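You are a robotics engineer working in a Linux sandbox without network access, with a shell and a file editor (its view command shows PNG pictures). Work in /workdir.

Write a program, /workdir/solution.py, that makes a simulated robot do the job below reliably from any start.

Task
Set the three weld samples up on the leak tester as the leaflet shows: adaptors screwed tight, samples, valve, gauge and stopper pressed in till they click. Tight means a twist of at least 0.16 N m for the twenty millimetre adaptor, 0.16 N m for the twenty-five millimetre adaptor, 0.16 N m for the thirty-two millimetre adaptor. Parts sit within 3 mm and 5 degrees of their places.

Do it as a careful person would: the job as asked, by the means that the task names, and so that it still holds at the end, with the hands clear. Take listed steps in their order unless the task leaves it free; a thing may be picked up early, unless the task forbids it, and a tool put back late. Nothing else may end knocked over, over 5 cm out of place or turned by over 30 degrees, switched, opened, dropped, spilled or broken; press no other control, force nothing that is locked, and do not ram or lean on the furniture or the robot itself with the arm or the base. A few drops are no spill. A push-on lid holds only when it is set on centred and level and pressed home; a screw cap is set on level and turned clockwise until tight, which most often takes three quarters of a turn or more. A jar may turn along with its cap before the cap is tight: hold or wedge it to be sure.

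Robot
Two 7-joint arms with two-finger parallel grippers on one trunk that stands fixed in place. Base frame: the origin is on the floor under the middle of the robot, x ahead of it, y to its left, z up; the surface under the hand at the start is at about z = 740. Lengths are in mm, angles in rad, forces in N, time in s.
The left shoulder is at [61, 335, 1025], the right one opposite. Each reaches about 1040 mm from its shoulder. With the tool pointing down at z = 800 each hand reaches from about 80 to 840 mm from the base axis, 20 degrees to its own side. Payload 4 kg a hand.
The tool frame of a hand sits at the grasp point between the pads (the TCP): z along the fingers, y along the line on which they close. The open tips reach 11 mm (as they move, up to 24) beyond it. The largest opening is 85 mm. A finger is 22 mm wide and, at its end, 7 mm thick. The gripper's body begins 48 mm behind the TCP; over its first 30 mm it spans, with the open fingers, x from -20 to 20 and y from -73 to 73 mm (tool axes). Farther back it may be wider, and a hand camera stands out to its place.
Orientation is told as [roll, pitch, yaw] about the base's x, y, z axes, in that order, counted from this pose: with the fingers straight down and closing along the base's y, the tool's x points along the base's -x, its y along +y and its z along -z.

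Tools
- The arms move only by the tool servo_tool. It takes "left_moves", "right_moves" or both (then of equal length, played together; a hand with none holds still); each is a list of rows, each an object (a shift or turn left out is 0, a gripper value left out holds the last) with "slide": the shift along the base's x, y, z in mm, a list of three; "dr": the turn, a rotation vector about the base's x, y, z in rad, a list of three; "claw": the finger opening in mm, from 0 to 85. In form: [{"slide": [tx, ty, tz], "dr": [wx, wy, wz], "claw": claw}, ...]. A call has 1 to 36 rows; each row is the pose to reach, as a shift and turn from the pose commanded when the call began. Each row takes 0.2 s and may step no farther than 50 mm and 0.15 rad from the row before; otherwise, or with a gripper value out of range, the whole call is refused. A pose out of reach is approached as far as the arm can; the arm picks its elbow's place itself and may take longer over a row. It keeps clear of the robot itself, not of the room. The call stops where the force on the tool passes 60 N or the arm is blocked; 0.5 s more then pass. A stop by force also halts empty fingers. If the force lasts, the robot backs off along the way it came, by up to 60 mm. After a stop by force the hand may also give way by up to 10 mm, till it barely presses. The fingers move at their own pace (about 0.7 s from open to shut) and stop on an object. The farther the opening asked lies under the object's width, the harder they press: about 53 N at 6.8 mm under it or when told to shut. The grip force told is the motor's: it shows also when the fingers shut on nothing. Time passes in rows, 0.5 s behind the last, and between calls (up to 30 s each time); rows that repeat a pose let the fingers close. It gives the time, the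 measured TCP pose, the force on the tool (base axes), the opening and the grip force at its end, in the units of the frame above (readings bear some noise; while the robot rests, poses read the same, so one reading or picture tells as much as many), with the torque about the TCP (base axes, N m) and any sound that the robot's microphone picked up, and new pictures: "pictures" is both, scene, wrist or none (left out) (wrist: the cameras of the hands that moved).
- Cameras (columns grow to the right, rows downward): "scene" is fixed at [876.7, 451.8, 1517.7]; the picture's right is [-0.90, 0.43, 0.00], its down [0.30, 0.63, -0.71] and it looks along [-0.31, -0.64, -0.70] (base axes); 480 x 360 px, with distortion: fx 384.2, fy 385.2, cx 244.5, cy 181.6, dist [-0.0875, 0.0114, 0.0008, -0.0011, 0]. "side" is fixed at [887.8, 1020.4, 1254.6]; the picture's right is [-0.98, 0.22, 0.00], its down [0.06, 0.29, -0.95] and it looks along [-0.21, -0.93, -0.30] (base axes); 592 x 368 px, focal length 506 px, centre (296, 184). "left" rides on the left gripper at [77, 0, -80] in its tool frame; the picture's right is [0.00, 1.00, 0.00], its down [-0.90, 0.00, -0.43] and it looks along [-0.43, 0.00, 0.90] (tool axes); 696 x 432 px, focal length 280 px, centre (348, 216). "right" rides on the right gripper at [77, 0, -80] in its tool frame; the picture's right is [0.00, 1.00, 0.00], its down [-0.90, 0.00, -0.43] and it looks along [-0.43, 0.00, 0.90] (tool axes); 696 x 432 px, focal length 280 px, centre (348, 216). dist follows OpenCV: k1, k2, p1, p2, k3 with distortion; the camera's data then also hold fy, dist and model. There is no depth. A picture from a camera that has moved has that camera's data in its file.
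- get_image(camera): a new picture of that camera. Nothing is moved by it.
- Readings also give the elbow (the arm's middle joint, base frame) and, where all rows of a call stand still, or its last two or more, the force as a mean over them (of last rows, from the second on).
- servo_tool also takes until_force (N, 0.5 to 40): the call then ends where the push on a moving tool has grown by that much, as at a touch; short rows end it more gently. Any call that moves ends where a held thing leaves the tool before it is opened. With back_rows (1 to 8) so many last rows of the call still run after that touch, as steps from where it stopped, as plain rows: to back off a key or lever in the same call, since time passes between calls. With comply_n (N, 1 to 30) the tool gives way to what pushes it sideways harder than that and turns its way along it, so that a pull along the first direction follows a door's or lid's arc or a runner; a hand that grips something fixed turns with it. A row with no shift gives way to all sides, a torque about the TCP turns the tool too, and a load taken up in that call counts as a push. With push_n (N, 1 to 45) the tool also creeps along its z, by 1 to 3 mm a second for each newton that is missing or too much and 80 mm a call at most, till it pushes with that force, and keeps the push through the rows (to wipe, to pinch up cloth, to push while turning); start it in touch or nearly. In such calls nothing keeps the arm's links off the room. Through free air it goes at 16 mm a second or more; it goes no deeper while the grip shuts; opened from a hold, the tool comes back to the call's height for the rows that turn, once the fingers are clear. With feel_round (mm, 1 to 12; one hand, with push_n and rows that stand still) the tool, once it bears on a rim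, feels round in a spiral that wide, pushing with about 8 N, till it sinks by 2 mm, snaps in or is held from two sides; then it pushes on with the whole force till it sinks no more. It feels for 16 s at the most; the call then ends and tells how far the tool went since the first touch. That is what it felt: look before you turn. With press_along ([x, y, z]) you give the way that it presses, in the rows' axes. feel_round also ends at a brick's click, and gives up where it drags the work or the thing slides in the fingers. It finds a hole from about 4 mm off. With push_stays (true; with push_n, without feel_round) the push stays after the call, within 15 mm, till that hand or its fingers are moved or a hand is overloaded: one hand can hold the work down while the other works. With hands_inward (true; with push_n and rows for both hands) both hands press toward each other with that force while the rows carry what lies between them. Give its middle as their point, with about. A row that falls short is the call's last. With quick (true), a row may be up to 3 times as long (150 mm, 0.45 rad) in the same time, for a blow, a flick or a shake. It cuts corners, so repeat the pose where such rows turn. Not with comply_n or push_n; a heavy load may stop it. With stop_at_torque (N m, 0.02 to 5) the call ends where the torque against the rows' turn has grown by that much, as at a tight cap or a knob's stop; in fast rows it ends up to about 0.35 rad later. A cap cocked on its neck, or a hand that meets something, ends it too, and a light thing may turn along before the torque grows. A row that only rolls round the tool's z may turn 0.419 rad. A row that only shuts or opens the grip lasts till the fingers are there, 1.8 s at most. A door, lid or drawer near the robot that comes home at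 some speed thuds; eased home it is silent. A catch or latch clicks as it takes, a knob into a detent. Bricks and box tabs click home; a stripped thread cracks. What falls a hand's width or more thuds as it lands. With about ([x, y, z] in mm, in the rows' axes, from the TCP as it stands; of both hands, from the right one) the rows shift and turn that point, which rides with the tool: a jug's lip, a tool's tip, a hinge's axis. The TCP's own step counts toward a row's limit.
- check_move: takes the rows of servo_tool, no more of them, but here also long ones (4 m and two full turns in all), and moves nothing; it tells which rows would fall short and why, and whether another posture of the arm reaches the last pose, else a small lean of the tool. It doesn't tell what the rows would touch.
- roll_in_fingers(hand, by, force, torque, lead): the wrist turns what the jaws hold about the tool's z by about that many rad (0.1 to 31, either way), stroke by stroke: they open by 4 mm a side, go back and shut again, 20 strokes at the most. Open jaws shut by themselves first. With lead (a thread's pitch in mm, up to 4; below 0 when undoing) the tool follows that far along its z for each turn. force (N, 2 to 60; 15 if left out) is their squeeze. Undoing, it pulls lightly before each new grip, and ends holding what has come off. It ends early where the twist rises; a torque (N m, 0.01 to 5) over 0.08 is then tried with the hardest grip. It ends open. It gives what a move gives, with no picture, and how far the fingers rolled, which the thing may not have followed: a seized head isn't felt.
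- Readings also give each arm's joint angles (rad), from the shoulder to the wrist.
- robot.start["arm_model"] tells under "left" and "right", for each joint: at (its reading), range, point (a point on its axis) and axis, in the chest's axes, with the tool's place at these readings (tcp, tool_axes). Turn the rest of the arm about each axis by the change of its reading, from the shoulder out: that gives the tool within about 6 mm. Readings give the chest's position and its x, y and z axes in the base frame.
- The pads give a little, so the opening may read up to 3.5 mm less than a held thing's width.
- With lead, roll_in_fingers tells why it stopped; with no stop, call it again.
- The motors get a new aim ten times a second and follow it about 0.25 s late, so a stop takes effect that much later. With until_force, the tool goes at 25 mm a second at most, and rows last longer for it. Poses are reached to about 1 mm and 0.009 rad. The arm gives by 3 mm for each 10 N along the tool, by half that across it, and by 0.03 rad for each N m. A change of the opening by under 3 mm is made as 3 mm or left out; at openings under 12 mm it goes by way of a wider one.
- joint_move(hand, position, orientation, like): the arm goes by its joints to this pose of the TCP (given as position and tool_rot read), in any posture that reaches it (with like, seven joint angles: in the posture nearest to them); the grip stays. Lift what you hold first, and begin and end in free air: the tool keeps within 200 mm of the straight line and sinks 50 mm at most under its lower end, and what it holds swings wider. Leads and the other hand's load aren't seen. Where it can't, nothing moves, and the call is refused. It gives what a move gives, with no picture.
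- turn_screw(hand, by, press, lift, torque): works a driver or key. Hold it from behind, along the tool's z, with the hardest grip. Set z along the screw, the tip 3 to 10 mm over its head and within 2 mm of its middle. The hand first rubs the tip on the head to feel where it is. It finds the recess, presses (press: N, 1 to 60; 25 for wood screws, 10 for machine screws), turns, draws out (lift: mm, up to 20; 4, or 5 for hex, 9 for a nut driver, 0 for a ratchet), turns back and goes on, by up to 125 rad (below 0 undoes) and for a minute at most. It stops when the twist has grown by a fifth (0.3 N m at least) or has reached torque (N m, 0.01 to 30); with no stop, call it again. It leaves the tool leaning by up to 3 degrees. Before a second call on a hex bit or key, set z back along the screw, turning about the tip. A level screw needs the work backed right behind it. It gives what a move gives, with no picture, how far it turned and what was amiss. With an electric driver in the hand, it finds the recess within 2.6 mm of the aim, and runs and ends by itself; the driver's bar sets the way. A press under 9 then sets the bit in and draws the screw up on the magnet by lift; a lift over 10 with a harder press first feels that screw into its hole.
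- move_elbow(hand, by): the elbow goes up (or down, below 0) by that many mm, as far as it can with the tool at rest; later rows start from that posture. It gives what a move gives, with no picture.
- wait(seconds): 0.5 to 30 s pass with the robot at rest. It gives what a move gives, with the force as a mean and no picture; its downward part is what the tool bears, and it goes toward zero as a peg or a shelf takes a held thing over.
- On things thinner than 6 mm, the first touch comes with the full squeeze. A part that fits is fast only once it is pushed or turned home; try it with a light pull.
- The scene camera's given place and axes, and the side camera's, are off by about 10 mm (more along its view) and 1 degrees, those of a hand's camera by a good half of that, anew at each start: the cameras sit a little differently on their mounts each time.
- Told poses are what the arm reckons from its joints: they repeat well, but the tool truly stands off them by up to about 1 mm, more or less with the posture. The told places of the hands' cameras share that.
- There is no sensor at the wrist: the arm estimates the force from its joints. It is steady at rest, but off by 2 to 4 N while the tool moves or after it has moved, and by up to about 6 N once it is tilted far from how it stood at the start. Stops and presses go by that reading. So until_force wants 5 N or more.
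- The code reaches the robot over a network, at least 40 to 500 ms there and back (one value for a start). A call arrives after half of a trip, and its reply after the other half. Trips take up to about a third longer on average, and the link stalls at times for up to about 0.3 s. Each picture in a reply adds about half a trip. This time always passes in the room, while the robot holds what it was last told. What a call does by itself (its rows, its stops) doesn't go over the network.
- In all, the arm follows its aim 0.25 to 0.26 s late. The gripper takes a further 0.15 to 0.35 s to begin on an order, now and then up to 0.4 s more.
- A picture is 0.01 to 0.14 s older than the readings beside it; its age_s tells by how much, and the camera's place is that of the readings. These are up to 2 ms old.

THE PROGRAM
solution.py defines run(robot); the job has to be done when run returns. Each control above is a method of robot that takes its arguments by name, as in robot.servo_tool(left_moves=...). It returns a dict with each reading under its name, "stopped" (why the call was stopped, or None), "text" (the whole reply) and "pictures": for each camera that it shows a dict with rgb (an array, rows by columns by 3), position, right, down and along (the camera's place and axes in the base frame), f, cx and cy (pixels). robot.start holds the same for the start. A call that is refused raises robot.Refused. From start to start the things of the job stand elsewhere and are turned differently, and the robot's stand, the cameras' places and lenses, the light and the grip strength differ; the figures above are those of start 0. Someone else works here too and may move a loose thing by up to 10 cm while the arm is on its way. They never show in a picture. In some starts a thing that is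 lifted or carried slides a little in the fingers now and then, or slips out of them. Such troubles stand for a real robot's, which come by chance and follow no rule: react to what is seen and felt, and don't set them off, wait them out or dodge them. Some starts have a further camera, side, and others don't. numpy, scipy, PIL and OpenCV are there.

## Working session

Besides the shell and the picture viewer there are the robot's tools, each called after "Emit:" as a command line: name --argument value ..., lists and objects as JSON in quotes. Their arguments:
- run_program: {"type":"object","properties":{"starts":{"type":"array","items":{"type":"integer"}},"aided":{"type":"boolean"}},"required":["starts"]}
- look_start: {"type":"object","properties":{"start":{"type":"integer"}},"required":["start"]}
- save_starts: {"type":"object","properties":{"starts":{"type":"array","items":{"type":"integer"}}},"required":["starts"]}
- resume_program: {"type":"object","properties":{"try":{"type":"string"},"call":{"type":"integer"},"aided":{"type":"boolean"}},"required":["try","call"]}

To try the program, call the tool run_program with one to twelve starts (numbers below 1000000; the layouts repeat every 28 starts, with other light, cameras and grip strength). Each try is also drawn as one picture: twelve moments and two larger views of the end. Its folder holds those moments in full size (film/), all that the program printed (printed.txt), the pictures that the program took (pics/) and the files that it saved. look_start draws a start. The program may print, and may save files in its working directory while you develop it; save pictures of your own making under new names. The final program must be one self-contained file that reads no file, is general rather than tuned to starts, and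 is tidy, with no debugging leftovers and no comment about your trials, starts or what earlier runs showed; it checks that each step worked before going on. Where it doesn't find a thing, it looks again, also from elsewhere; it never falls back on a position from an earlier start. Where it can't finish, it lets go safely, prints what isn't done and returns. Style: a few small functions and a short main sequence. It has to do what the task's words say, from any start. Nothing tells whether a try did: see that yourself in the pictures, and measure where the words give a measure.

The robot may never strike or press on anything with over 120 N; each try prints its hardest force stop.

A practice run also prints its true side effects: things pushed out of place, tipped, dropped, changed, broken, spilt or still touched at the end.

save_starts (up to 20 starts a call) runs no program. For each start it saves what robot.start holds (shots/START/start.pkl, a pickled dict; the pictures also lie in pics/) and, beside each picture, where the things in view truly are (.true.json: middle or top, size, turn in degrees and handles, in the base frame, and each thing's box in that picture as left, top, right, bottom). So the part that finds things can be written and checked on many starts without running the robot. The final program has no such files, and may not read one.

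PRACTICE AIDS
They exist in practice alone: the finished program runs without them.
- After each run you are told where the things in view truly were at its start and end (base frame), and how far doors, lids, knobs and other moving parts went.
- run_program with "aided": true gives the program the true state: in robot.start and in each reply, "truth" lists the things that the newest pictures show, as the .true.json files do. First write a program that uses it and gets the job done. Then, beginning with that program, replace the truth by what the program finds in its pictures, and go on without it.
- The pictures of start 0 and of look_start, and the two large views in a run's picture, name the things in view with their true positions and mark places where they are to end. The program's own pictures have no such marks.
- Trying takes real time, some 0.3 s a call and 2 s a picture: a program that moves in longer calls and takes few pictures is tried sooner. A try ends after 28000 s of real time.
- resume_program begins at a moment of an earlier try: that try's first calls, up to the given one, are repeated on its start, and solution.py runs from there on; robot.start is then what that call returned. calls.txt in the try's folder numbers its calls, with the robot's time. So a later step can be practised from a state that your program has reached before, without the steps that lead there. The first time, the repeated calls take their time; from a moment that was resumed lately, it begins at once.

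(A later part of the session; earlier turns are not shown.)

```bash
cd /workdir; cat src/e_cell.py src/f_plan.py
```

```text
# ---------------------------------------------------------------- the bench as it is known

SURVEY = np.array([[-80, -220, 0], [80, -220, 0], [50, 0, 0], [80, 220, 0], [-80, 220, 0], [-100, 0, 0]])
OPEN_HAND = skin(hand_solids(85), 22)
DEGREE = PI / 180


class Cell:
    """The robot at its bench, and what is known of the things there."""

    def __init__(self, robot):
        self.link = Link(robot)
        self.arms = [Arm(self.link, side) for side in ("left", "right")]
        views = [View(robot.start["pictures"][name]) for name in ("scene", "left", "right")]
        self.tester, self.leaflet = Thing("tester", TESTER, guess_bench(views)), Thing("leaflet", LEAFLET)
        adaptors = [Adaptor(self.tester, *sizes) for sizes in ((32, 46), (25, 39), (20, 34))]
        samples = [Sample(*sizes) for sizes in zip(adaptors, (32, 25, 20), (90, 96, 84), (34, 33, 32))]
        tops = [Valve(samples[2]), Gauge(samples[1]), Stopper(samples[0])]
        self.parts = samples + adaptors + tops
        self.steps = [[step[1], step[0], step[2]] for step in (adaptors, samples, tops)]  # the middle one first
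        self.arm = min(self.arms, key=lambda arm: norm(arm.shoulder - place_of(self.tester.pose)))
        self.parked, self.views, self.table_colour = None, [], {}

    def things(self, *without):
        things = [thing for thing in [self.tester] + self.parts if thing not in without]
        return moved(self.tester.pose, FITTINGS) + [solid for thing in things for solid in thing.solids]

    def scenery(self, *without):
        """What a camera may see."""
        return self.things(*without) + moved(self.tester.pose, TABLE) + self.leaflet.solids

    @property
    def leaflet_room(self):
        return [] if self.leaflet.pose is None else moved(self.leaflet.pose, LEAFLET_ROOM)

    def obstacles(self, *without):
        """What the hands have to keep off, apart from each other; more so what is easily toppled."""
        berths = [solid._replace(half=solid.half + 5) for part in self.parts
                  if part not in without and part.wobbly for solid in part.solids]
        return self.things(*without) + berths + moved(self.tester.pose, ROOM) + self.leaflet_room + ROBOT

    def other(self, arm):
        return self.arms[arm is self.arms[0]]

    def change_cost(self, arm):
        return 0.0 if arm is self.arm else 0.5 if arm.calibrated else 1.0

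    def wander(self, arm, goals, costs):
        """Take the open hand to the best of the goals, high over the table; tell whether it got there."""
        arm.raise_elbow()
        obstacles = self.obstacles() + moved(self.tester.pose, UNSEEN) + self.other(arm).solids
        costs = costs + arm.strain(goals) + 0.15 * norm(turn_of(goals @ inv(arm.pose)), axis=1)
        costs[clearance(carry(goals, OPEN_HAND), obstacles, 25) < 25] = np.inf
        for goal in goals[cheapest(costs, 30)]:
            way = arm.route(arm.pose, arm.angles, goal, obstacles, OPEN_HAND)
            if way:
                arm.run(way[0], 85)
                return True
        return False

    def withdraw(self, arm):
        """Take the empty hand back from the work, with the elbow up."""
        path = arm.way_back(self.obstacles() + self.other(arm).solids, skin(hand_solids(arm.gap), 15))
        if path is not None:
            arm.run(path)
        else: print("NO WAY BACK", arm.angles)  # DEV
        arm.raise_elbow()

    def park(self, arm):
        """Take the hand out to its own side."""
        far, bearing, roll = grid([280, 330, 380], [0.2, 0.45, 0.7], circle(8)).T
        spots = frame(arm.shoulder + 50 * Z) @ spin(Z, np.sign(arm.shoulder[1]) * bearing) @ shift(X, far)
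        if not self.wander(arm, spots @ spin(Z, roll) @ spin(Y, PI), -2 * bearing - far / 100):
            raise Setback(f"the {arm.side} hand has no way aside")

    def work_with(self, arm):
        if self.parked is not self.other(arm):
            self.park(self.other(arm))
        self.arm, self.parked = arm, self.other(arm)

    def photo(self, arm):
        view = View(arm.servo([{}], pictures="wrist")["pictures"][arm.side], arm)
        spots = carry(self.tester.pose, grid(range(-220, 100, 12), range(-365, 370, 12), [0]))
        spots = spots[view.shows(spots, self.things())]
        if len(spots) > 20:
            self.table_colour[arm] = np.median(sample(view.rgb, view.project(spots)), 0)
        view.learn_colours(self.table_colour.get(arm, np.full(3, 128)))
        return view

    def look(self, arm, targets, distance, earlier=()):
        """Pictures of the targets, each from a side that the others don't have."""
        views, (tilt, side, roll) = [], grid([0.05, 0.3, 0.55, 0.8], circle(10), circle(8)).T
        for target in targets:
            cameras = frame(target) @ spin(Z, side) @ spin(Y, PI - tilt) @ spin(Z, roll) @ shift(Z, -distance)
            goals = cameras @ inv(CAMERA)
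            costs = np.where(goals[:, 2, 2] < -0.5, 0.5 * tilt, np.inf)
            for view in [*earlier, *views]:
                costs += 0.6 * np.exp(-(norm(turn_of(cameras @ inv(view.told)), axis=1) / 0.8) ** 2)
                costs += 0.6 * np.exp(-(norm(place_of(cameras) - place_of(view.told), axis=1) / 120) ** 2)
            if self.wander(arm, goals, costs):
                views.append(self.photo(arm))
        return views

    def calibrate(self, arm, views):
        """Fit the tester, the leaflet and the way the arm's camera sits on its mount to the views."""
        tester, leaflet, others = self.tester, self.leaflet, self.things(self.tester)
        mount = (arm.mount, np.eye(4), [4, 4, 8] + 3 * [DEGREE / 2])
        if leaflet.pose is None:
            fit([tester], views, [], [(tester, tester.pose, [20, 20, 0, 0, 0, 8 * DEGREE])], (25, 20, 12, 8))
        fit([tester], views, others, [(tester, tester.pose, [10, 10, 0, 0, 0, 3 * DEGREE]), mount], (12, 8, 6, 4, 3))
        leaflet.pose = tester.pose @ shift(X, 212)
        loose = (leaflet, leaflet.pose, [25, 40, 0, 0, 0, 5 * DEGREE])
        fit([leaflet], views, self.things(), [loose], (40, 30, 20, 12, 8, 4, 2))
        bench = Thing("bench", TESTER + TABLE, tester.pose)
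        loose = (bench, bench.pose, [3, 3, 0.1, 0, 0, DEGREE])
        quality = fit([bench], views, others + leaflet.solids, [loose, mount], (4, 3, 2, 2))
        tester.pose, arm.calibrated = bench.pose, quality > 0.3
        print("calibrated", arm.side, len(views), round(quality, 2))  # DEV
        if not arm.calibrated:
            raise Setback("the tester isn't where it seemed to be")

    def table_cells(self):
        """Places on the table, and on what is fixed to it."""
        cells = grid(range(-235, 330, 5), range(-395, 400, 5), [0])
        share = np.minimum(cast(1e5 * Z, cells, TESTER[:1] + FITTINGS)[0], 1)
        return carry(self.tester.pose, cells + np.outer(1e5 * (1 - share), Z))

    def confirm(self, part):
        """See whether a fitted part is still home."""
        part.centre(0)
        home = part.pose
        quality = fit([part], self.views, self.scenery(part), [(part, home, [1, 1, 1, 0, 0, 0])], (4, 3, 2))
        print("  seen", part.name, round(quality, 2), place_of(part.pose) - place_of(home))  # DEV
        part.pose, part.done = home, quality > 0.12 and part.pose[2, 3] - home[2, 3] < 2.3

    def find(self, parts):
        for part in parts:
            quality = search(part, self.views, self.scenery(part), self.table_cells())
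            print("  found", part.name, round(quality, 2), None if part.pose is None else part.middle)  # DEV
            if quality < 0.18:
                part.pose = None
            elif part.base.done and part.in_mouth:
                part.centre(max(part.pose[2, 3] - part.seat[2, 3], 0))

    def survey(self, arm):
        """Look the whole table over, and again from elsewhere if a part isn't found."""
        self.work_with(arm)
        targets = carry(self.tester.pose, SURVEY)
        self.views = self.look(arm, targets, 420, self.views)
        if len(self.views) < 3:
            raise Setback(f"the {arm.side} hand can't look the table over")
        self.calibrate(arm, self.views)
        for part in itertools.chain(*reversed(self.steps)):
            if part.done and not any(other.done and other.base is part for other in self.parts):
                self.confirm(part)
        self.find([part for part in self.parts if not part.done])
        if any(part.pose is None for part in self.parts):
            self.views += self.look(arm, targets, 360, self.views)
            self.find([part for part in self.parts if part.pose is None])


# ---------------------------------------------------------------- planning a part's move

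HOVER = 55.0
Move = namedtuple("Move", "cost arm part grip hold goal")


def tilt_cost(downward, steepest=1.65):
    tilt = np.arccos(np.clip(downward, -1, 1))
    return np.where(tilt < steepest, 0.5 * tilt ** 2, np.inf)


def rate(cell, part, grip, poses, holds, costs):
    """Add to the costs (one for each arm) how awkward it is to hold the part so at these poses.

    Gives the indices of the best ones that leave the hand free to come and go, and their costs."""
    obstacles, tools = cell.obstacles(part), poses @ holds
    costs = costs + np.transpose([arm.strain(tools) for arm in cell.arms])
    index, tightness = np.arange(len(tools)), np.zeros(len(tools))
    for thinning, count in ((13, 15000), (1, 700)):
        index = index[cheapest(costs[index].min(1) + tightness[index], count)]
        if len(index):
            fingers = clearance(carry(tools[index], grip.fingers[::thinning]), obstacles, 7)
            body = clearance(carry(tools[index], grip.body[::thinning]), obstacles, 25)
            lifted = inv(poses[index]) @ shift(Z, np.array([[6], [16], [30]])) @ tools[index]
            own = clearance(carry(lifted, grip.open_pads[::thinning]), part.shape).min(0)
            tightness[index] = (7 - fingers) / 8 + (25 - body) / 30
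            index = index[(fingers > 1.5) & (body > 6) & (own > 1.5)]
    return index, costs[index] + tightness[index, None]


def pair_up(cell, part, grip, goals, holds, costs):
    """The moves that leave the hand free at their goals, of those that do so at their start."""
    index, costs = rate(cell, part, grip, goals, holds, costs + [cell.change_cost(arm) for arm in cell.arms])
    return [Move(cost, arm, part, grip, holds[row], goals[row])
            for row, both in zip(index, costs) for arm, cost in zip(cell.arms, both) if cost < np.inf]


def moves(cell, part, grip, goals, goal_costs, steepest):
    """The moves by which this grip can take the part to one of the goals."""
    fingers = grip.holds[:, :3, 2]
    placing = goal_costs + tilt_cost(-fingers @ goals[:, 2, :3].T, steepest)
    picking = grip.costs + tilt_cost(-fingers @ part.pose[2, :3], 1.1) + placing.min(1)
    poses = np.broadcast_to(part.pose, grip.holds.shape)
    picks, costs = rate(cell, part, grip, poses, grip.holds, picking[:, None])
    rows, ends = np.nonzero(np.isfinite(placing[picks]))
    extra = placing[picks[rows], ends] - placing.min(1)[picks[rows]]
    return pair_up(cell, part, grip, goals[ends], grip.holds[picks[rows]], costs[rows] + extra[:, None])


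def laden(move):
    """Points on the hand and the part that it holds, in the tool frame."""
    return np.r_[move.grip.hand, carry(inv(move.hold), move.part.skin[::7])]


def handicap(move):
    """How often a move much like this one has gone wrong with the part."""
    axes = (move.part.pose @ move.hold)[:3, :3]
    return sum(arm is move.arm and np.sum(axes * tool[:3, :3]) > 2.7 for arm, tool in move.part.failures)


def choose(cell, options):
    """The best of the moves for which the arm has a way, or None."""
    failed = set()
    for move in sorted(options, key=lambda move: move.cost + 0.7 * handicap(move)):
        arm, pick, place = move.arm, move.part.pose @ move.hold, move.goal @ move.hold
        coming, going = ((arm, *np.round(pose[:3] * [2.5, 2.5, 2.5, 0.01]).flat) for pose in (pick, place))
        if coming in failed or going in failed or len(failed) > 40:
            continue
        parked = cell.other(arm).solids if arm is cell.arm else []
        way = arm.route(arm.pose, arm.angles, shift(Z, HOVER) @ pick, cell.obstacles() + parked, move.grip.hand)
        if way and arm.route(pick, way[1], place, cell.obstacles(move.part) + parked, laden(move)):
            return move
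        failed.add(going if way else coming)
    return None


def plan(cell, part, goals, goal_costs, steepest=1.65):
    return choose(cell, [move for grip in part.grips for move in moves(cell, part, grip, goals, goal_costs, steepest)])


def plan_fitting(cell, part):
    """The best move of the part straight to its seat; the gauge's dial should look to the front."""
    heading = turn_of(cell.tester.pose)[2]
    askew = circle(24) - PI
    costs = (askew != 0) * (1.5 + 0.2 * abs(askew)) * isinstance(part, Gauge)
    goals = part.seat @ spin(Z, heading + PI + askew)
    return plan(cell, part, goals, costs, 0.3 if isinstance(part, Adaptor) else 1.65)


def lowest(tools, grip):
    """The height of the gripper's lowest point at each of the tool poses."""
    return (tools[:, 2, :3] @ np.r_[grip.fingers, grip.body].T).min(1) + tools[:, 2, 3]


def handy_hold(grip, attitude):
    """The hold by which a part that rests so on a bare table is best taken and stood up."""
    tools, fingers = attitude @ grip.holds, grip.holds[:, :3, 2]
    costs = grip.costs + tilt_cost(-tools[:, 2, 2]) + tilt_cost(-fingers[:, 2]) + abs(tools[:, 2, 1])
    return grip.holds[np.argmin(np.where(lowest(tools, grip) > 3, costs, np.inf))]


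def plan_clearing(cell, part):
    """The best move of the part to another free place, from where it will be handy to take."""
    standing, _, lying = part.rests
    squat, upright = isinstance(part, (Adaptor, Stopper)), part.pose[2, 2] > 0.9
    attitudes = [(standing, 0)] if squat or upright else []
    attitudes += [] if upright else [(lying @ spin(Z, over), 3 * squat) for over in (0, PI)]
    u, v, heading = grid(range(-190, -60, 20), range(-330, 340, 20), circle(12)).T
    spots, grip = frame(np.c_[u, v, 0 * u], np.outer(heading, Z)), part.grips[0]
    goals, goal_costs = [], []
    for attitude, cost in attitudes:
        outline, poses = carry(spots @ attitude, part.skin[::15]), cell.tester.pose @ spots @ attitude
        room = clearance(carry(poses, part.skin[::15]), cell.things(), 40)
        usable = (room > 8) & (outline[..., 0] > -205).all(1) & (abs(outline[..., 1]) < 365).all(1)
        costs = np.where(usable, cost + (40 - room) / 25 + np.hypot(u, v) / 400, np.inf)
        holds = np.broadcast_to(handy_hold(grip, attitude), poses.shape)
        index, costs = rate(cell, part, grip, poses, holds, costs[:, None])
        best = cheapest(costs.min(1), 200)[::2]
        goals, goal_costs = goals + list(poses[index[best]]), goal_costs + list(costs.min(1)[best])
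    return plan(cell, part, np.array(goals), np.array(goal_costs)) if goals else None


def free_shifts(cell, part):
    """The shifts of the part along the table that run into nothing, and how much room each gains."""
    shifts = np.multiply.outer(np.arange(0, 65, 5), spin(Z, circle(16))[:, :3, 0])
    points = carry(frame(shifts) @ part.pose, part.skin[::3])
    u, v, _ = carry(inv(cell.tester.pose), part.middle + shifts).transpose(2, 0, 1)
    rooms = np.array([clearance(points, cell.things(part)), clearance(points, cell.leaflet_room),
                      np.minimum(np.minimum(u + 225, 385 - abs(v)), 45)])
    least = np.minimum(rooms[:, 0, 0], [2, 6, 45]) - 1
    free = np.cumprod((rooms > least[:, None, None]).all(0), 0) > 0
    return shifts[2:][free[2:]], (rooms - rooms[:, :1]).sum(0)[2:][free[2:]]


def handy_shifts(cell, part):
    """The best free shifts and their costs: those that let the fingers get round it, then the roomy ones."""
    (shifts, gains), grip = free_shifts(cell, part), part.grips[0]
    tools = part.pose @ grip.holds
    costs = grip.costs + tilt_cost(-tools[:, 2, 2], 1.1)
    usable = np.flatnonzero(np.isfinite(costs) & (lowest(tools, grip) > cell.tester.pose[2, 3] + 2))
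    ends, rows = pairs(range(len(shifts)), usable[::len(usable) // 400 + 1])
    costs = costs[rows] + norm(shifts[ends], axis=1) / 80
    index, costs = rate(cell, part, grip, frame(shifts[ends]) @ part.pose, grip.holds[rows], costs[:, None])
    best = np.where(gains > 8, 30 - gains / 5, np.inf)
    np.minimum.at(best, ends[index], costs.min(1))
    return shifts[cheapest(best, 60)], best[cheapest(best, 60)]


def touches(part, gap, rolls=(0,)):
    """Tool poses with the finger tips on top of the part: flat, or leaning on their lower edge."""
    side, lean, roll = grid(circle(36), np.arange(-8, 9) * 0.15, rolls).T
    points, top = carry(part.pose, part.skin), place_of(part.pose @ shift(Z, part.grips[0].middle))
    top[2] = points[norm((points - top)[:, :2], axis=1) < 26, 2].max()
    on_edge = spin(Y, PI + lean) @ shift(X, np.where(roll, 6.5, 11) * np.sign(lean))
    return frame(top) @ spin(Z, side) @ on_edge @ spin(Z, roll) @ shift(Z, -finger_reach(gap))


def plan_pressing(cell, part):
    """The best way to set the finger tips on a part that is ready to be pressed home."""
    if not (part.ready and part.in_mouth):
        return None
    tools = touches(part, part.crown)
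    poses, costs = np.broadcast_to(part.pose, tools.shape), 10 * tilt_cost(-tools[:, 2:3, 2], 0.8)
    return choose(cell, pair_up(cell, part, Fingers(part.crown, 0), poses, inv(part.pose) @ tools, costs))


def plan_dragging(cell, part):
    """The best drag of the part under the finger tips toward a place where it can be taken.

    As far as a round part rolls, the tips have to go twice as far; they soon run off it.
    A standing part is touched at its trailing edge, or it would tip."""
    axis, upright = part.pose[:3, 2], abs(part.pose[2, 2]) > 0.7
    tips, tools, (shifts, costs) = Fingers(0, 0), touches(part, 0, (0, PI / 2)), handy_shifts(cell, part)
    across = unit(np.cross(axis, Z)) * (not upright and not isinstance(part, Gauge))
    shifts = shifts / np.maximum(abs(shifts @ across) / 18, 1)[:, None]
    ends, rows = pairs(range(len(shifts)), range(len(tools)))
    rolled = np.outer(shifts[ends] @ across, across)
    behind = unit(shifts[ends]) * (part.crown / 2 + 5) if upright else rolled / 2
    holds = inv(part.pose) @ frame(-behind) @ tools[rows]
    closing = tools[rows, :3, 1]
    costs = costs[ends] + 3 * tilt_cost(-tools[rows, 2, 2]) + abs(closing[:, 2]) + abs(np.sum(rolled * closing, 1)) / 30
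    index, costs = rate(cell, part, tips, np.broadcast_to(part.pose, holds.shape), holds, costs[:, None])
    goals = frame((shifts[ends] + rolled)[index]) @ part.pose
    return choose(cell, pair_up(cell, part, tips, goals, holds[index], costs))


def shut_in(cell, part):
    """Whether the part couldn't be fitted once those of its own step and the steps before are in."""
    poses = [other.pose for other in cell.parts]
    for step in cell.steps:
        for other in step:
            other.pose = other.pose if other is part or other.done else other.seat
        if part in step:
            break
    move = plan_fitting(cell, part)
    for other, pose in zip(cell.parts, poses):
        other.pose = pose
    return move is None
```

```bash
cd /workdir; cat src/b_models.py src/c_vision.py
```

```text
# ---------------------------------------------------------------- the hand and its grips

PLAY = 4.0  # between each open finger and the part
LEANS = np.radians([0, 180] + [side * lean for side in (-1, 1)
                               for lean in (8, 16, 30, 40, 50, 60, 75, 90, 105, 120, 135, 150)])


def finger_reach(gap):
    """How far the finger tips stand beyond the tool's point at this opening."""
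    return np.sqrt(57.15 ** 2 - (gap / 2 - 5.3) ** 2) - 32.6


def hand_solids(gap, play=0.0):
    """The gripper in its tool frame, with room to open by the play; the fingers' ends come first."""
    tip, inner, outer = finger_reach(gap), gap / 2, gap / 2 + play
    finger = [box((-11, 11), (inner, outer + 6.5), (tip - 37.5, tip)),
              box((-8, 8), (inner + 6.5, outer + 12.5), (tip - 45, tip - 6.5)),
              box((-14, 14), (inner + 2, outer + 31), (tip - 58, tip - 44)),
              box((-19, 19), (0, outer + 31), (-88, tip - 54)),
              rod((0, outer + 23, tip - 51), (0, 56 + outer / 7, -63 - 0.56 * outer), 9)]
    return [solid for link in finger for solid in [link] + moved(spin(Z, PI), [link])] + [
        box((-20, 20), (-42, 42), (-100, -48)), box((-55, 40), (-30, 30), (-125, -85)),
        tube(38, (-170, -100)), tube(46, (-340, -170)), box((62, 98), (-16, 16), (-140, -82)),
        box((35, 72), (-46, 46), (-168, -138))]


class Fingers:
    """Points on the gripper when it is shut to this width, with room to open by the play."""

    def __init__(self, width, play):
        self.width, self.opening, hand = width, width + 2 * play, hand_solids(width, play)
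        self.fingers, self.body = skin(hand[:4], 7.5), skin(hand[4:], 22)
        self.hand = np.r_[self.fingers[::3], self.body]
        self.open_pads = skin(hand_solids(self.opening)[:2], 7.5)


class Grip(Fingers):
    """The ways to hold a part across one stretch of its axis, as tool poses in the part's frame."""

    def __init__(self, shape, low, high, width, cost=0.0, spins=circle(24)):
        super().__init__(width, PLAY)
        self.middle, tip = (low + high) / 2, finger_reach(width)
        height, lean, depth = grid(np.arange(low + 3, high, 6), LEANS, [1, 5, 9, 14]).T
        holds = shift(Z, height) @ spin(Y, PI + lean) @ shift(Z, depth - tip)
        across, _, along = carry(inv(holds), np.outer(np.arange(low, high) + 0.5, Z)).T
        contact = np.sum((abs(across) < 11) & (along < tip - 2) & (along > tip - 36), 0)
        holds, spun = spin(Z, np.array(spins))[:, None] @ holds, spin(Z, spins[0]) @ holds
        free = (clearance(carry(spun, self.fingers), shape) > -0.3) & (clearance(carry(spun, self.body), shape) > 4)
        costs = cost + np.maximum(1 - contact / 22, 0) + (14 - depth) / 40
        usable = free & (contact >= 7)
        self.holds, self.costs = holds[:, usable].reshape(-1, 4, 4), np.tile(costs[usable], len(spins))


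# ---------------------------------------------------------------- the things of the job

ENTERED = 8.0  # a part that is less than this over its seat has passed the rim of its base's mouth


class Thing:
    """Solids with a pose in the base frame; the pose is None as long as it isn't known."""

    def __init__(self, name, shape, pose=None):
        self.name, self.shape, self.pose, self.done = name, shape, pose, True

    @property
    def solids(self):
        return [] if self.pose is None else moved(self.pose, self.shape)


class Part(Thing):
    """A loose part. Its z axis runs from the end that is put in to the end that stays on top.

    It goes into its base's mouth (a point in the base's frame) by the given depth."""

    def __init__(self, name, shape, lying, grips, base, mouth, depth):
        super().__init__(name, shape)
        self.base, self.mouth, self.depth = base, mouth, depth
        self.done, self.ready = False, False  # ready: set in, but not yet pressed home
        self.shifts, self.failures = 0, []
        self.crown = 2 * shape[-1].half[0] - 11  # the opening at which the finger tips stand on its top
        self.grips = [Grip(shape, *grip) for grip in grips]
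        self.skin = skin(shape, 4)
        self.length = self.skin[:, 2].max()
        self.rests = np.array([self.grounded(spin(Y, lean)) for lean in np.radians([0, 180, lying])])

    def grounded(self, attitude):
        """The attitude, shifted so that the part stands or lies on z = 0 with its middle over 0."""
        pose = attitude @ shift(Z, -self.length / 2)
        return shift(Z, -carry(pose, self.skin)[:, 2].min()) @ pose

    @property
    def middle(self):
        return place_of(self.pose @ shift(Z, self.length / 2))

    @property
    def seat(self):
        """Its upright pose when it is home in its base."""
        return frame(place_of(self.base.pose @ frame(self.mouth)) - self.depth * Z)

    @property
    def in_mouth(self):
        x, y, z = carry(inv(self.seat) @ self.pose, np.outer([0, self.length], Z)).T
        return np.hypot(x[0], y[0]) < 4 and z[0] < ENTERED and z[1] > 0.9 * self.length

    @property
    def wobbly(self):
        """Whether it is tall and stands on one end on the table."""
        return self.pose is not None and abs(self.pose[2, 2]) * self.length > 50 and self.middle[2] < TABLE_HEIGHT + 60

    def centre(self, height):
        """Take it to stand upright, so high over its seat."""
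        self.pose = self.seat @ shift(Z, height) @ spin(Z, np.arctan2(self.pose[1, 0], self.pose[0, 0]))


class Adaptor(Part):
    def __init__(self, tester, bore, width):
        shape = [tube(width / 2, (0, 14), BRASS), tube(width / 2, (14, 28), BRASS, bore / 2 + 0.6),
                 tube(width / 2 - 1, (28, 32), BLUE, bore / 2 + 0.6)]
        mouth = (0, NIPPLES[bore][0], 43)
        super().__init__(f"{bore} mm adaptor", shape, -90, [(0, 28, width)], tester, mouth, 9)


class Sample(Part):
    def __init__(self, adaptor, bore, length, socket):
        neck = length - socket
        shape = [tube(bore / 2, (0, neck), GREEN), tube(bore / 2 + 4.5, (neck, length), GREEN)]
        grips = [(neck, length, bore + 9), (0, neck, bore, 0.3)]
        super().__init__(f"{bore} mm sample", shape, np.degrees(4.5 / neck) - 90, grips, adaptor, 32 * Z, 18)


class Valve(Part):
    def __init__(self, sample):
        shape = [tube(9.8, (0, 12), BRASS), tube(14.5, (12, 26), BRASS), tube(8, (26, 44), BRASS),
                 tube(3, (44, 50), BRASS), tube(15, (50, 58), RED)]
        super().__init__("valve", shape, -89, [(12, 26, 29), (50, 58, 30)], sample, sample.length * Z, 11)


class Gauge(Part):
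    """Its dial looks along its x axis; its bright rim mirrors the table."""

    def __init__(self, sample):
        case = moved(frame([0, 0, 56], PI / 2 * Y), [tube(25, (-9, 9), WOOD), tube(24, (-10, 10), GREY)])
        shape = [tube(12.3, (0, 12), BRASS), tube(17, (12, 26), BRASS), tube(6, (26, 31), BRASS)] + case
        grips = [(50, 62, 50, 0, [0, PI]), (42, 70, 20, 0.3, [PI / 2, -PI / 2]), (12, 26, 34, 0.5, [0, PI])]
        super().__init__("gauge", shape, -96, grips, sample, sample.length * Z, 11)
        self.crown = 0


class Stopper(Part):
    def __init__(self, sample):
        shape = [tube(15.8, (0, 12)), tube(20.5, (12, 26)), tube(15, (26, 40))]
        super().__init__("stopper", shape, -90, [(12, 26, 41), (26, 40, 30, 0.2)], sample, sample.length * Z, 11)


# In the tester's frame x points to the wall, y along the tester, and z = 0 is the table's top.
NIPPLES = {20: (90, 6.6), 25: (0, 8.35), 32: (-90, 10.5)}  # bore: place along the tester, radius
TESTER = [box((-28, 28), (-125, 125), (0, 32), GREY)] + [
    tube(radius, (32, 43), BRASS, at=(0, along)) for along, radius in NIPPLES.values()]
TABLE = [box((-225, 325), (-385, 385), (-30, 0), WOOD)]
FITTINGS = [box((-22, 22), (-150, 150), (0, 7)), box((28, 78), (-7, 7), (0, 23), BLUE),
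            box((-125, 75), (217, 273), (0, 17), WOOD), box((-125, 75), (-273, -217), (0, 17), WOOD)]
ROOM = [box((-2000, 2000), (-2000, 2000), (-500, 0)), box((325, 900), (-2000, 2000), (0, 2000)),
        box((-2000, 2000), (-2000, -1120), (0, 2000))]
UNSEEN = [box((90, 330), (-280, 280), (0, 275)), box((-235, 315), (-380, 380), (0, 100)),
          box((240, 900), (-2000, -500), (0, 2000)), box((240, 900), (500, 2000), (0, 2000))]
EASEL = frame([-96.5, 0, 4], PI / 6 * Y)
LEAFLET = moved(EASEL, [box((0, 2), (-210, 210), (0, 299), GREY)])
LEAFLET_ROOM = moved(EASEL, [box((-1, 25), (-211, 211), (-10, 302))])
ROBOT = [box((-130, 130), (-450, 450), (690, 760)), tube(70, (0, 1700))]


# ---------------------------------------------------------------- seeing

CAMERA = frame([77, 0, -79.3]) @ spin(Y, -0.4455) @ spin(Z, PI / 2)  # in the tool frame


class View:
    """One picture; that of a hand's camera also knows the arm and how the hand stood."""

    def __init__(self, picture, arm=None):
        self.rgb, self.arm = np.asarray(picture["rgb"]), arm
        axes = np.transpose([picture["right"], picture["down"], picture["along"]])
        self.told = frame(picture["position"], Rotation.from_matrix(axes).as_rotvec())
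        self.focal, self.middle = picture["f"], np.array([picture["cx"], picture["cy"]]) - 0.5
        self.bend = picture.get("dist", [0, 0])[:2]
        self.hand = moved(arm.pose, hand_solids(arm.gap)[:10]) if arm else []

    @property
    def pose(self):
        return self.told @ self.arm.mount.pose if self.arm else self.told

    def project(self, points):
        pose = self.pose
        local = (points - place_of(pose)) @ pose[:3, :3]
        flat = local[..., :2] / np.maximum(local[..., 2:], 1)
        if any(self.bend):
            square = np.minimum(np.sum(flat ** 2, -1, keepdims=True), 2)
            flat = flat * (1 + self.bend[0] * square + self.bend[1] * square ** 2)
        return (flat * self.focal + self.middle).astype(np.float32)

    def rays(self, pixels):
        return unit(np.c_[(pixels - self.middle) / self.focal, np.ones(len(pixels))]) @ self.pose[:3, :3].T

    def shows(self, points, solids, colour=None):
        """Which points lie in the picture unhidden; with a colour: and before a thing of another."""
        eye, pixels = place_of(self.pose), self.project(points)
        share, hit = cast(eye, points, solids + self.hand)
        shown = (1 - share) * norm(points - eye, axis=1) < 1
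        if colour is not None:
            shown &= np.array([solid.colour for solid in solids + self.hand] + [colour])[hit] != colour
        return shown & (pixels > 3).all(1) & (pixels < np.array(self.rgb.shape[1::-1]) - 4).all(1)

    def learn_colours(self, table):
        """How well each pixel suits each colour, judged against the colour of the table's top."""
        def over(value, low, high):
            return np.clip((value - low) / (high - low), 0, 1)

        self.light = cv2.GaussianBlur(self.rgb.astype(np.float32), (0, 0), 0.7) / np.float32(table.mean())
        level = np.log((self.light * table.mean() + 8) / (table + 8)).astype(np.float32)
        red, bright, blue = level[..., 0] - level[..., 1], level[..., 1], level[..., 2] - level[..., 1]
        neutral = over(blue - red, 0.12, 0.28) * over(red, -0.6, -0.4) * over(blue, 0.65, 0.45)
        maps = {GREEN: over(red, -0.4, -0.8) * over(blue, 0.1, -0.2), BLUE: over(blue, 0.4, 0.65) * over(red, 0.3, 0),
                RED: over(red, 0.35, 0.7), BRASS: over(blue, -0.1, -0.3) * over(red, -0.5, -0.3),
                BLACK: np.maximum(neutral * over(bright, 0.2, -0.2), over(bright, -1, -1.4)),
                GREY: neutral * over(bright, -0.6, -0.2)}
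        maps[WOOD] = over(np.hypot(red, blue), 0.25, 0.12)
        self.colours = [np.uint8(255 * maps[colour]) for colour in sorted(maps)]

    def suits(self, colours, pixels):
        """How well the pixels (last but one axis: one for each colour) suit the colours, 0 to 1."""
        result = np.zeros(pixels.shape[:-1], np.float32)
        for colour in set(colours):
            result[..., colours == colour] = sample(self.colours[colour], pixels[..., colours == colour, :]) / 255
        return result


def sample(image, pixels):
    flat = np.ascontiguousarray(pixels, np.float32).reshape(-1, pixels.shape[-2], 2)
    values = cv2.remap(image, flat, None, cv2.INTER_LINEAR)
    return values.reshape(pixels.shape[:-1] + image.shape[2:])


def guess_bench(views):
    """Roughly where the tester is: a pale bar of its size with the brown top all round it."""
    def mean(image, size, ahead, left):
        return np.roll(cv2.blur(image, size), (-ahead, -left), (0, 1))

    cells = grid(range(-700, 700, 5), range(-700, 700, 5), [32]).reshape(280, 280, 3)
    found = []
    for heading in np.radians(range(-90, 90, 5)):
        points, score = carry(frame([550, 100, TABLE_HEIGHT], heading * Z), cells), 0
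        for view in views:
            pale = np.log(view.rgb[..., 2].astype(np.float32) + 30)
            flat = cv2.remap(pale, view.project(points), None, cv2.INTER_LINEAR, borderMode=cv2.BORDER_REPLICATE)
            steps = [mean(flat, (16, 8), 0, v) - mean(flat, (16, 5), u, v) for u in (-11, 11) for v in (-16, 0, 16)]
            steps += [mean(flat, (16, 8), 0, 16 * end) - mean(flat, (5, 8), 0, 31 * end) for end in (-1, 1)]
            contrast = np.clip(np.sort(steps, 0)[:3].mean(0), 0, 0.7)
            score = score + cv2.dilate(contrast, np.ones((7, 7))) + 0.2 * contrast
        found.append((score.max(), frame(points.reshape(-1, 3)[score.argmax()] - 32 * Z, heading * Z)))
    return max(found, key=lambda entry: entry[0])[1]


def find_edges(view, thing, others, width):
    """Match the thing's visible edges with edges in the picture, up to width pixels to each side.

    Gives the model's points, the edges' normals, the pixels found and how good each one is."""
    eye, own = place_of(view.pose), thing.solids
    step = max(norm(eye - place_of(thing.pose)) / 80, max(solid.half.max() for solid in own) / 25)
    points, directions = map(np.concatenate, zip(*(edges(solid, eye, step) for solid in own)))
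    seen = view.shows(points, own + others)
    points, pixels = points[seen], view.project(points[seen])
    along = unit(view.project(points + directions[seen]) - pixels)
    normals = along @ np.array([[0, 1], [-1, 0]])
    solids = own + others
    hits = cast(eye, eye + view.rays(np.r_[pixels - 1.5 * normals, pixels + 1.5 * normals]), solids + view.hand)[1]
    hits = hits.reshape(2, -1)
    colours = np.array([solid.colour for solid in solids + view.hand] + [-1])[hits]
    sides = np.where(hits < len(own), colours, -1)
    keep = (sides.max(0) >= 0) & (hits.max(0) < len(solids))
    points, pixels, along, normals, sides = points[keep], pixels[keep], along[keep], normals[keep], sides[:, keep]
    worth = np.where(colours[0] == colours[1], 0.3, 1.0)[keep]
    if not keep.any():
        return points, normals, pixels, worth, worth
    offsets = np.arange(-width - 2, width + 2.1, 0.5)
    lines = pixels + offsets[:, None, None] * normals
    profile = sum(sample(view.light, lines + aside * along) for aside in (-1.2, 0, 1.2)) / 3
    slope = norm(profile[2:] - profile[:-2], axis=2)
    before, here, after = slope[2:-4], slope[3:-3], slope[4:-2]
    merit = here / (here + 0.05 + 0.05 * profile[4:-4].mean(2)) * (here >= np.maximum(before, after))
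    for side, other, beside in ((*sides, lines[:-8]), (*sides[::-1], lines[8:])):
        match = view.suits(np.where(side < 0, other, side), beside)
        merit = merit * (0.25 + 0.75 * np.where(side < 0, 1 - match, match))
    best = np.argmax(merit / (1 + (offsets[4:-4, None] / width) ** 2), 0), np.arange(len(points))
    peak = 0.25 * (after - before)[best] / np.maximum((2 * here - before - after)[best], 1e-6)
    found = pixels + (offsets[4:-4][best[0]] + np.clip(peak, -0.5, 0.5))[:, None] * normals
    return carry(inv(thing.pose), points), normals, found, merit[best], worth


def fit(things, views, others, loose, widths=(8, 5, 3, 2, 2)):
    """Move what is loose till the things' edges lie on those of the views; tell how well they do.

    loose lists (thing or camera mount, frame to move it in, spread of its six freedoms)."""
    def put(change):
        for (item, pivot, spread), home, part in zip(loose, homes, change.reshape(-1, 6)):
            item.pose = pivot @ frame(*(part * spread).reshape(2, 3)) @ inv(pivot) @ home

    def misses(change):
        put(change)
        return np.concatenate([np.sum(normals * (view.project(carry(thing.pose, points)) - found), 1)
                               for view, thing, points, normals, found, _, _ in matches])

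    homes, change = [item.pose for item, _, _ in loose], np.zeros(6 * len(loose))
    for width in widths:
        matches = [(view, thing, *find_edges(view, thing, others + [
            solid for other in things if other is not thing for solid in other.solids], width))
                   for view in views for thing in things]
        merit, worth = (np.concatenate([match[k] for match in matches]) for k in (5, 6))
        miss = misses(change)
        slopes = np.array([(misses(change + nudge) - miss) / 0.02 for nudge in 0.02 * np.eye(len(change))])
        step = np.zeros(len(change))
        for scale in (width / 2, width / 3, width / 4):
            weighted = slopes * merit * worth / (1 + ((miss + step @ slopes) / scale) ** 2) / width
            step = -np.linalg.solve(weighted @ slopes.T + np.eye(len(change)), weighted @ miss + change)
        change = change + step
        miss = misses(change)
    return np.sum(worth * merit / (1 + miss ** 4)) / (worth.sum() + 10)


def guesses(part, rest, views, others, cells):
    """The likeliest poses of a part that rests in this way over one of the cells, by its colours."""
    eye, below = 5000 * Z, grid(range(-48, 49, 6), range(-24, 25, 6), [0])
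    share, hit = cast(eye, below, moved(rest, part.shape))
    colours = np.array([solid.colour for solid in part.shape] + [WOOD])[hit]
    points = eye + (below[colours != WOOD] - eye) * share[colours != WOOD, None]
    colours = colours[colours != WOOD]
    weights = 1 / np.bincount(colours)[colours] / len(set(colours))
    telling = points[colours == colours.min()]
    anchor = telling[norm(telling - telling.mean(0), axis=1).argmin()]
    spots = cells + anchor[2] * Z
    suit = np.array([view.suits(np.array([colours.min()]), view.project(spots[:, None]))[:, 0] for view in views])
    spots, suit = spots[suit.max(0) > 0.5], suit[:, suit.max(0) > 0.5]
    seen = np.array([view.shows(spots, others, colours.min()) for view in views])
    support = (suit * seen).sum(0) / (seen.sum(0) + 0.5)
    best = np.argsort(-support)[:min(500, np.sum(support > 0.3))]
    if not len(best):
        return []
    poses = frame(spots[best, None], np.outer(circle(20), Z)) @ frame(-anchor)
    score = np.zeros(poses.shape[:2])
    for view, shown in zip(views, seen[:, best]):
        if shown.any():
            score[shown] += view.suits(colours, view.project(carry(poses[shown], points))) @ weights
    score, poses = (score / (seen[:, best].sum(0)[:, None] + 0.5)).ravel(), poses.reshape(-1, 4, 4) @ rest
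    ends, found = carry(poses, np.outer([0, part.length], Z)), []
    while len(found) < 3 and score.max() > 0.3:
        index = score.argmax()
        found.append(poses[index])
        score[norm(ends - ends[index], axis=2).max(1) < 25] = 0
    return found


def refine(part, views, others):
    """Fit a loose part to the nearest views that show it; tell how well it fits.

    If it fits about as well resting on the flat top under it, it is taken to do so."""
    marks = carry(part.pose, part.skin[::len(part.skin) // 12])
    views = [view for view in views if view.shows(marks, others).mean() > 0.5]
    views = sorted(views, key=lambda view: norm(place_of(view.pose) - part.middle))[:4]
    if not views:
        return 0
    widths = [width for width in (16, 10) if width * norm(place_of(views[0].pose) - part.middle) < 3000]
    loose = (part, frame(part.middle), [5, 5, 3, 0.05, 0.05, 0.2])
    quality = fit([part], views, others, [loose], widths + [6, 4, 3, 2])
    free, ends = part.pose, np.outer([0, part.length], Z)
    ground = part.middle - Z * min(cast(part.middle, part.middle[None] - Z, others)[0][0], 1000)
    rests = (frame(ground, np.outer(circle(240), Z))[:, None] @ part.rests).reshape(-1, 4, 4)
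    errors = norm(carry(rests, ends) - carry(free, ends), axis=2).max(1)
    if errors.min() < 4:
        part.pose = rests[np.argmin(errors - rests[:, :3, 0] @ free[:3, 0])]
        resting = fit([part], views, others, [(part, frame(part.middle), [3, 3, 0, 0, 0, 0.1])], (3, 2, 2))
        if resting > 0.85 * quality and clearance(carry(part.pose, part.skin), others) > -2:
            return resting
    part.pose = free
    return quality


def find_dial(gauge, views, others):
    """Turn the gauge's model round if the dial's fine marks show on its back, or none on its face."""
    votes = 0
    for view, side in itertools.product(views, (1, -1)):
        points = carry(gauge.pose, grid([10.1 * side], range(-13, 14), range(43, 70)))
        shown, bright = view.shows(points, gauge.solids + others), view.light[..., 1]
        if shown.mean() > 0.5:
            pixels, blank = view.project(points[shown]), cv2.morphologyEx(bright, cv2.MORPH_CLOSE, np.ones((7, 7)))
            marks = sample(1 - (bright + 0.01) / (blank + 0.01), pixels)
            votes += side * cv2.contourArea(cv2.convexHull(pixels)) * min(np.percentile(marks, 90) - 0.09, 0.07)
    if votes < 0:
        gauge.pose = gauge.pose @ spin(Z, PI)


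def search(part, views, others, cells):
    """Put the part where it best fits the views, over one of the cells; tell how well it fits."""
    def attempt(start):
        part.pose = start
        quality = refine(part, views, others)
        room = clearance(carry(part.pose, part.skin)[:, None], others)
        possible, upside_down = room.min() > -6 and np.median(room) > 0, part.pose[2, 2] < -0.5
        results.append((quality * possible - 0.05 * upside_down, part.pose))
        results.sort(key=lambda result: -result[0])

    results, known = [], [part.pose] * (part.pose is not None) + ([part.seat] if part.base.done else [])
    for start in known + [guess for rest in part.rests for guess in guesses(part, rest, views, others, cells)]:
        attempt(start)
    if not results:
        return 0
    part.pose = results[0][1]
    if abs(part.pose[2, 2]) < 0.5:
        attempt(frame(part.middle, PI * Z) @ frame(-part.middle) @ part.pose)
    search.results = results  # DEV
    quality, part.pose = results[0]
    if isinstance(part, Gauge):
        find_dial(part, views, others)
    return quality
```

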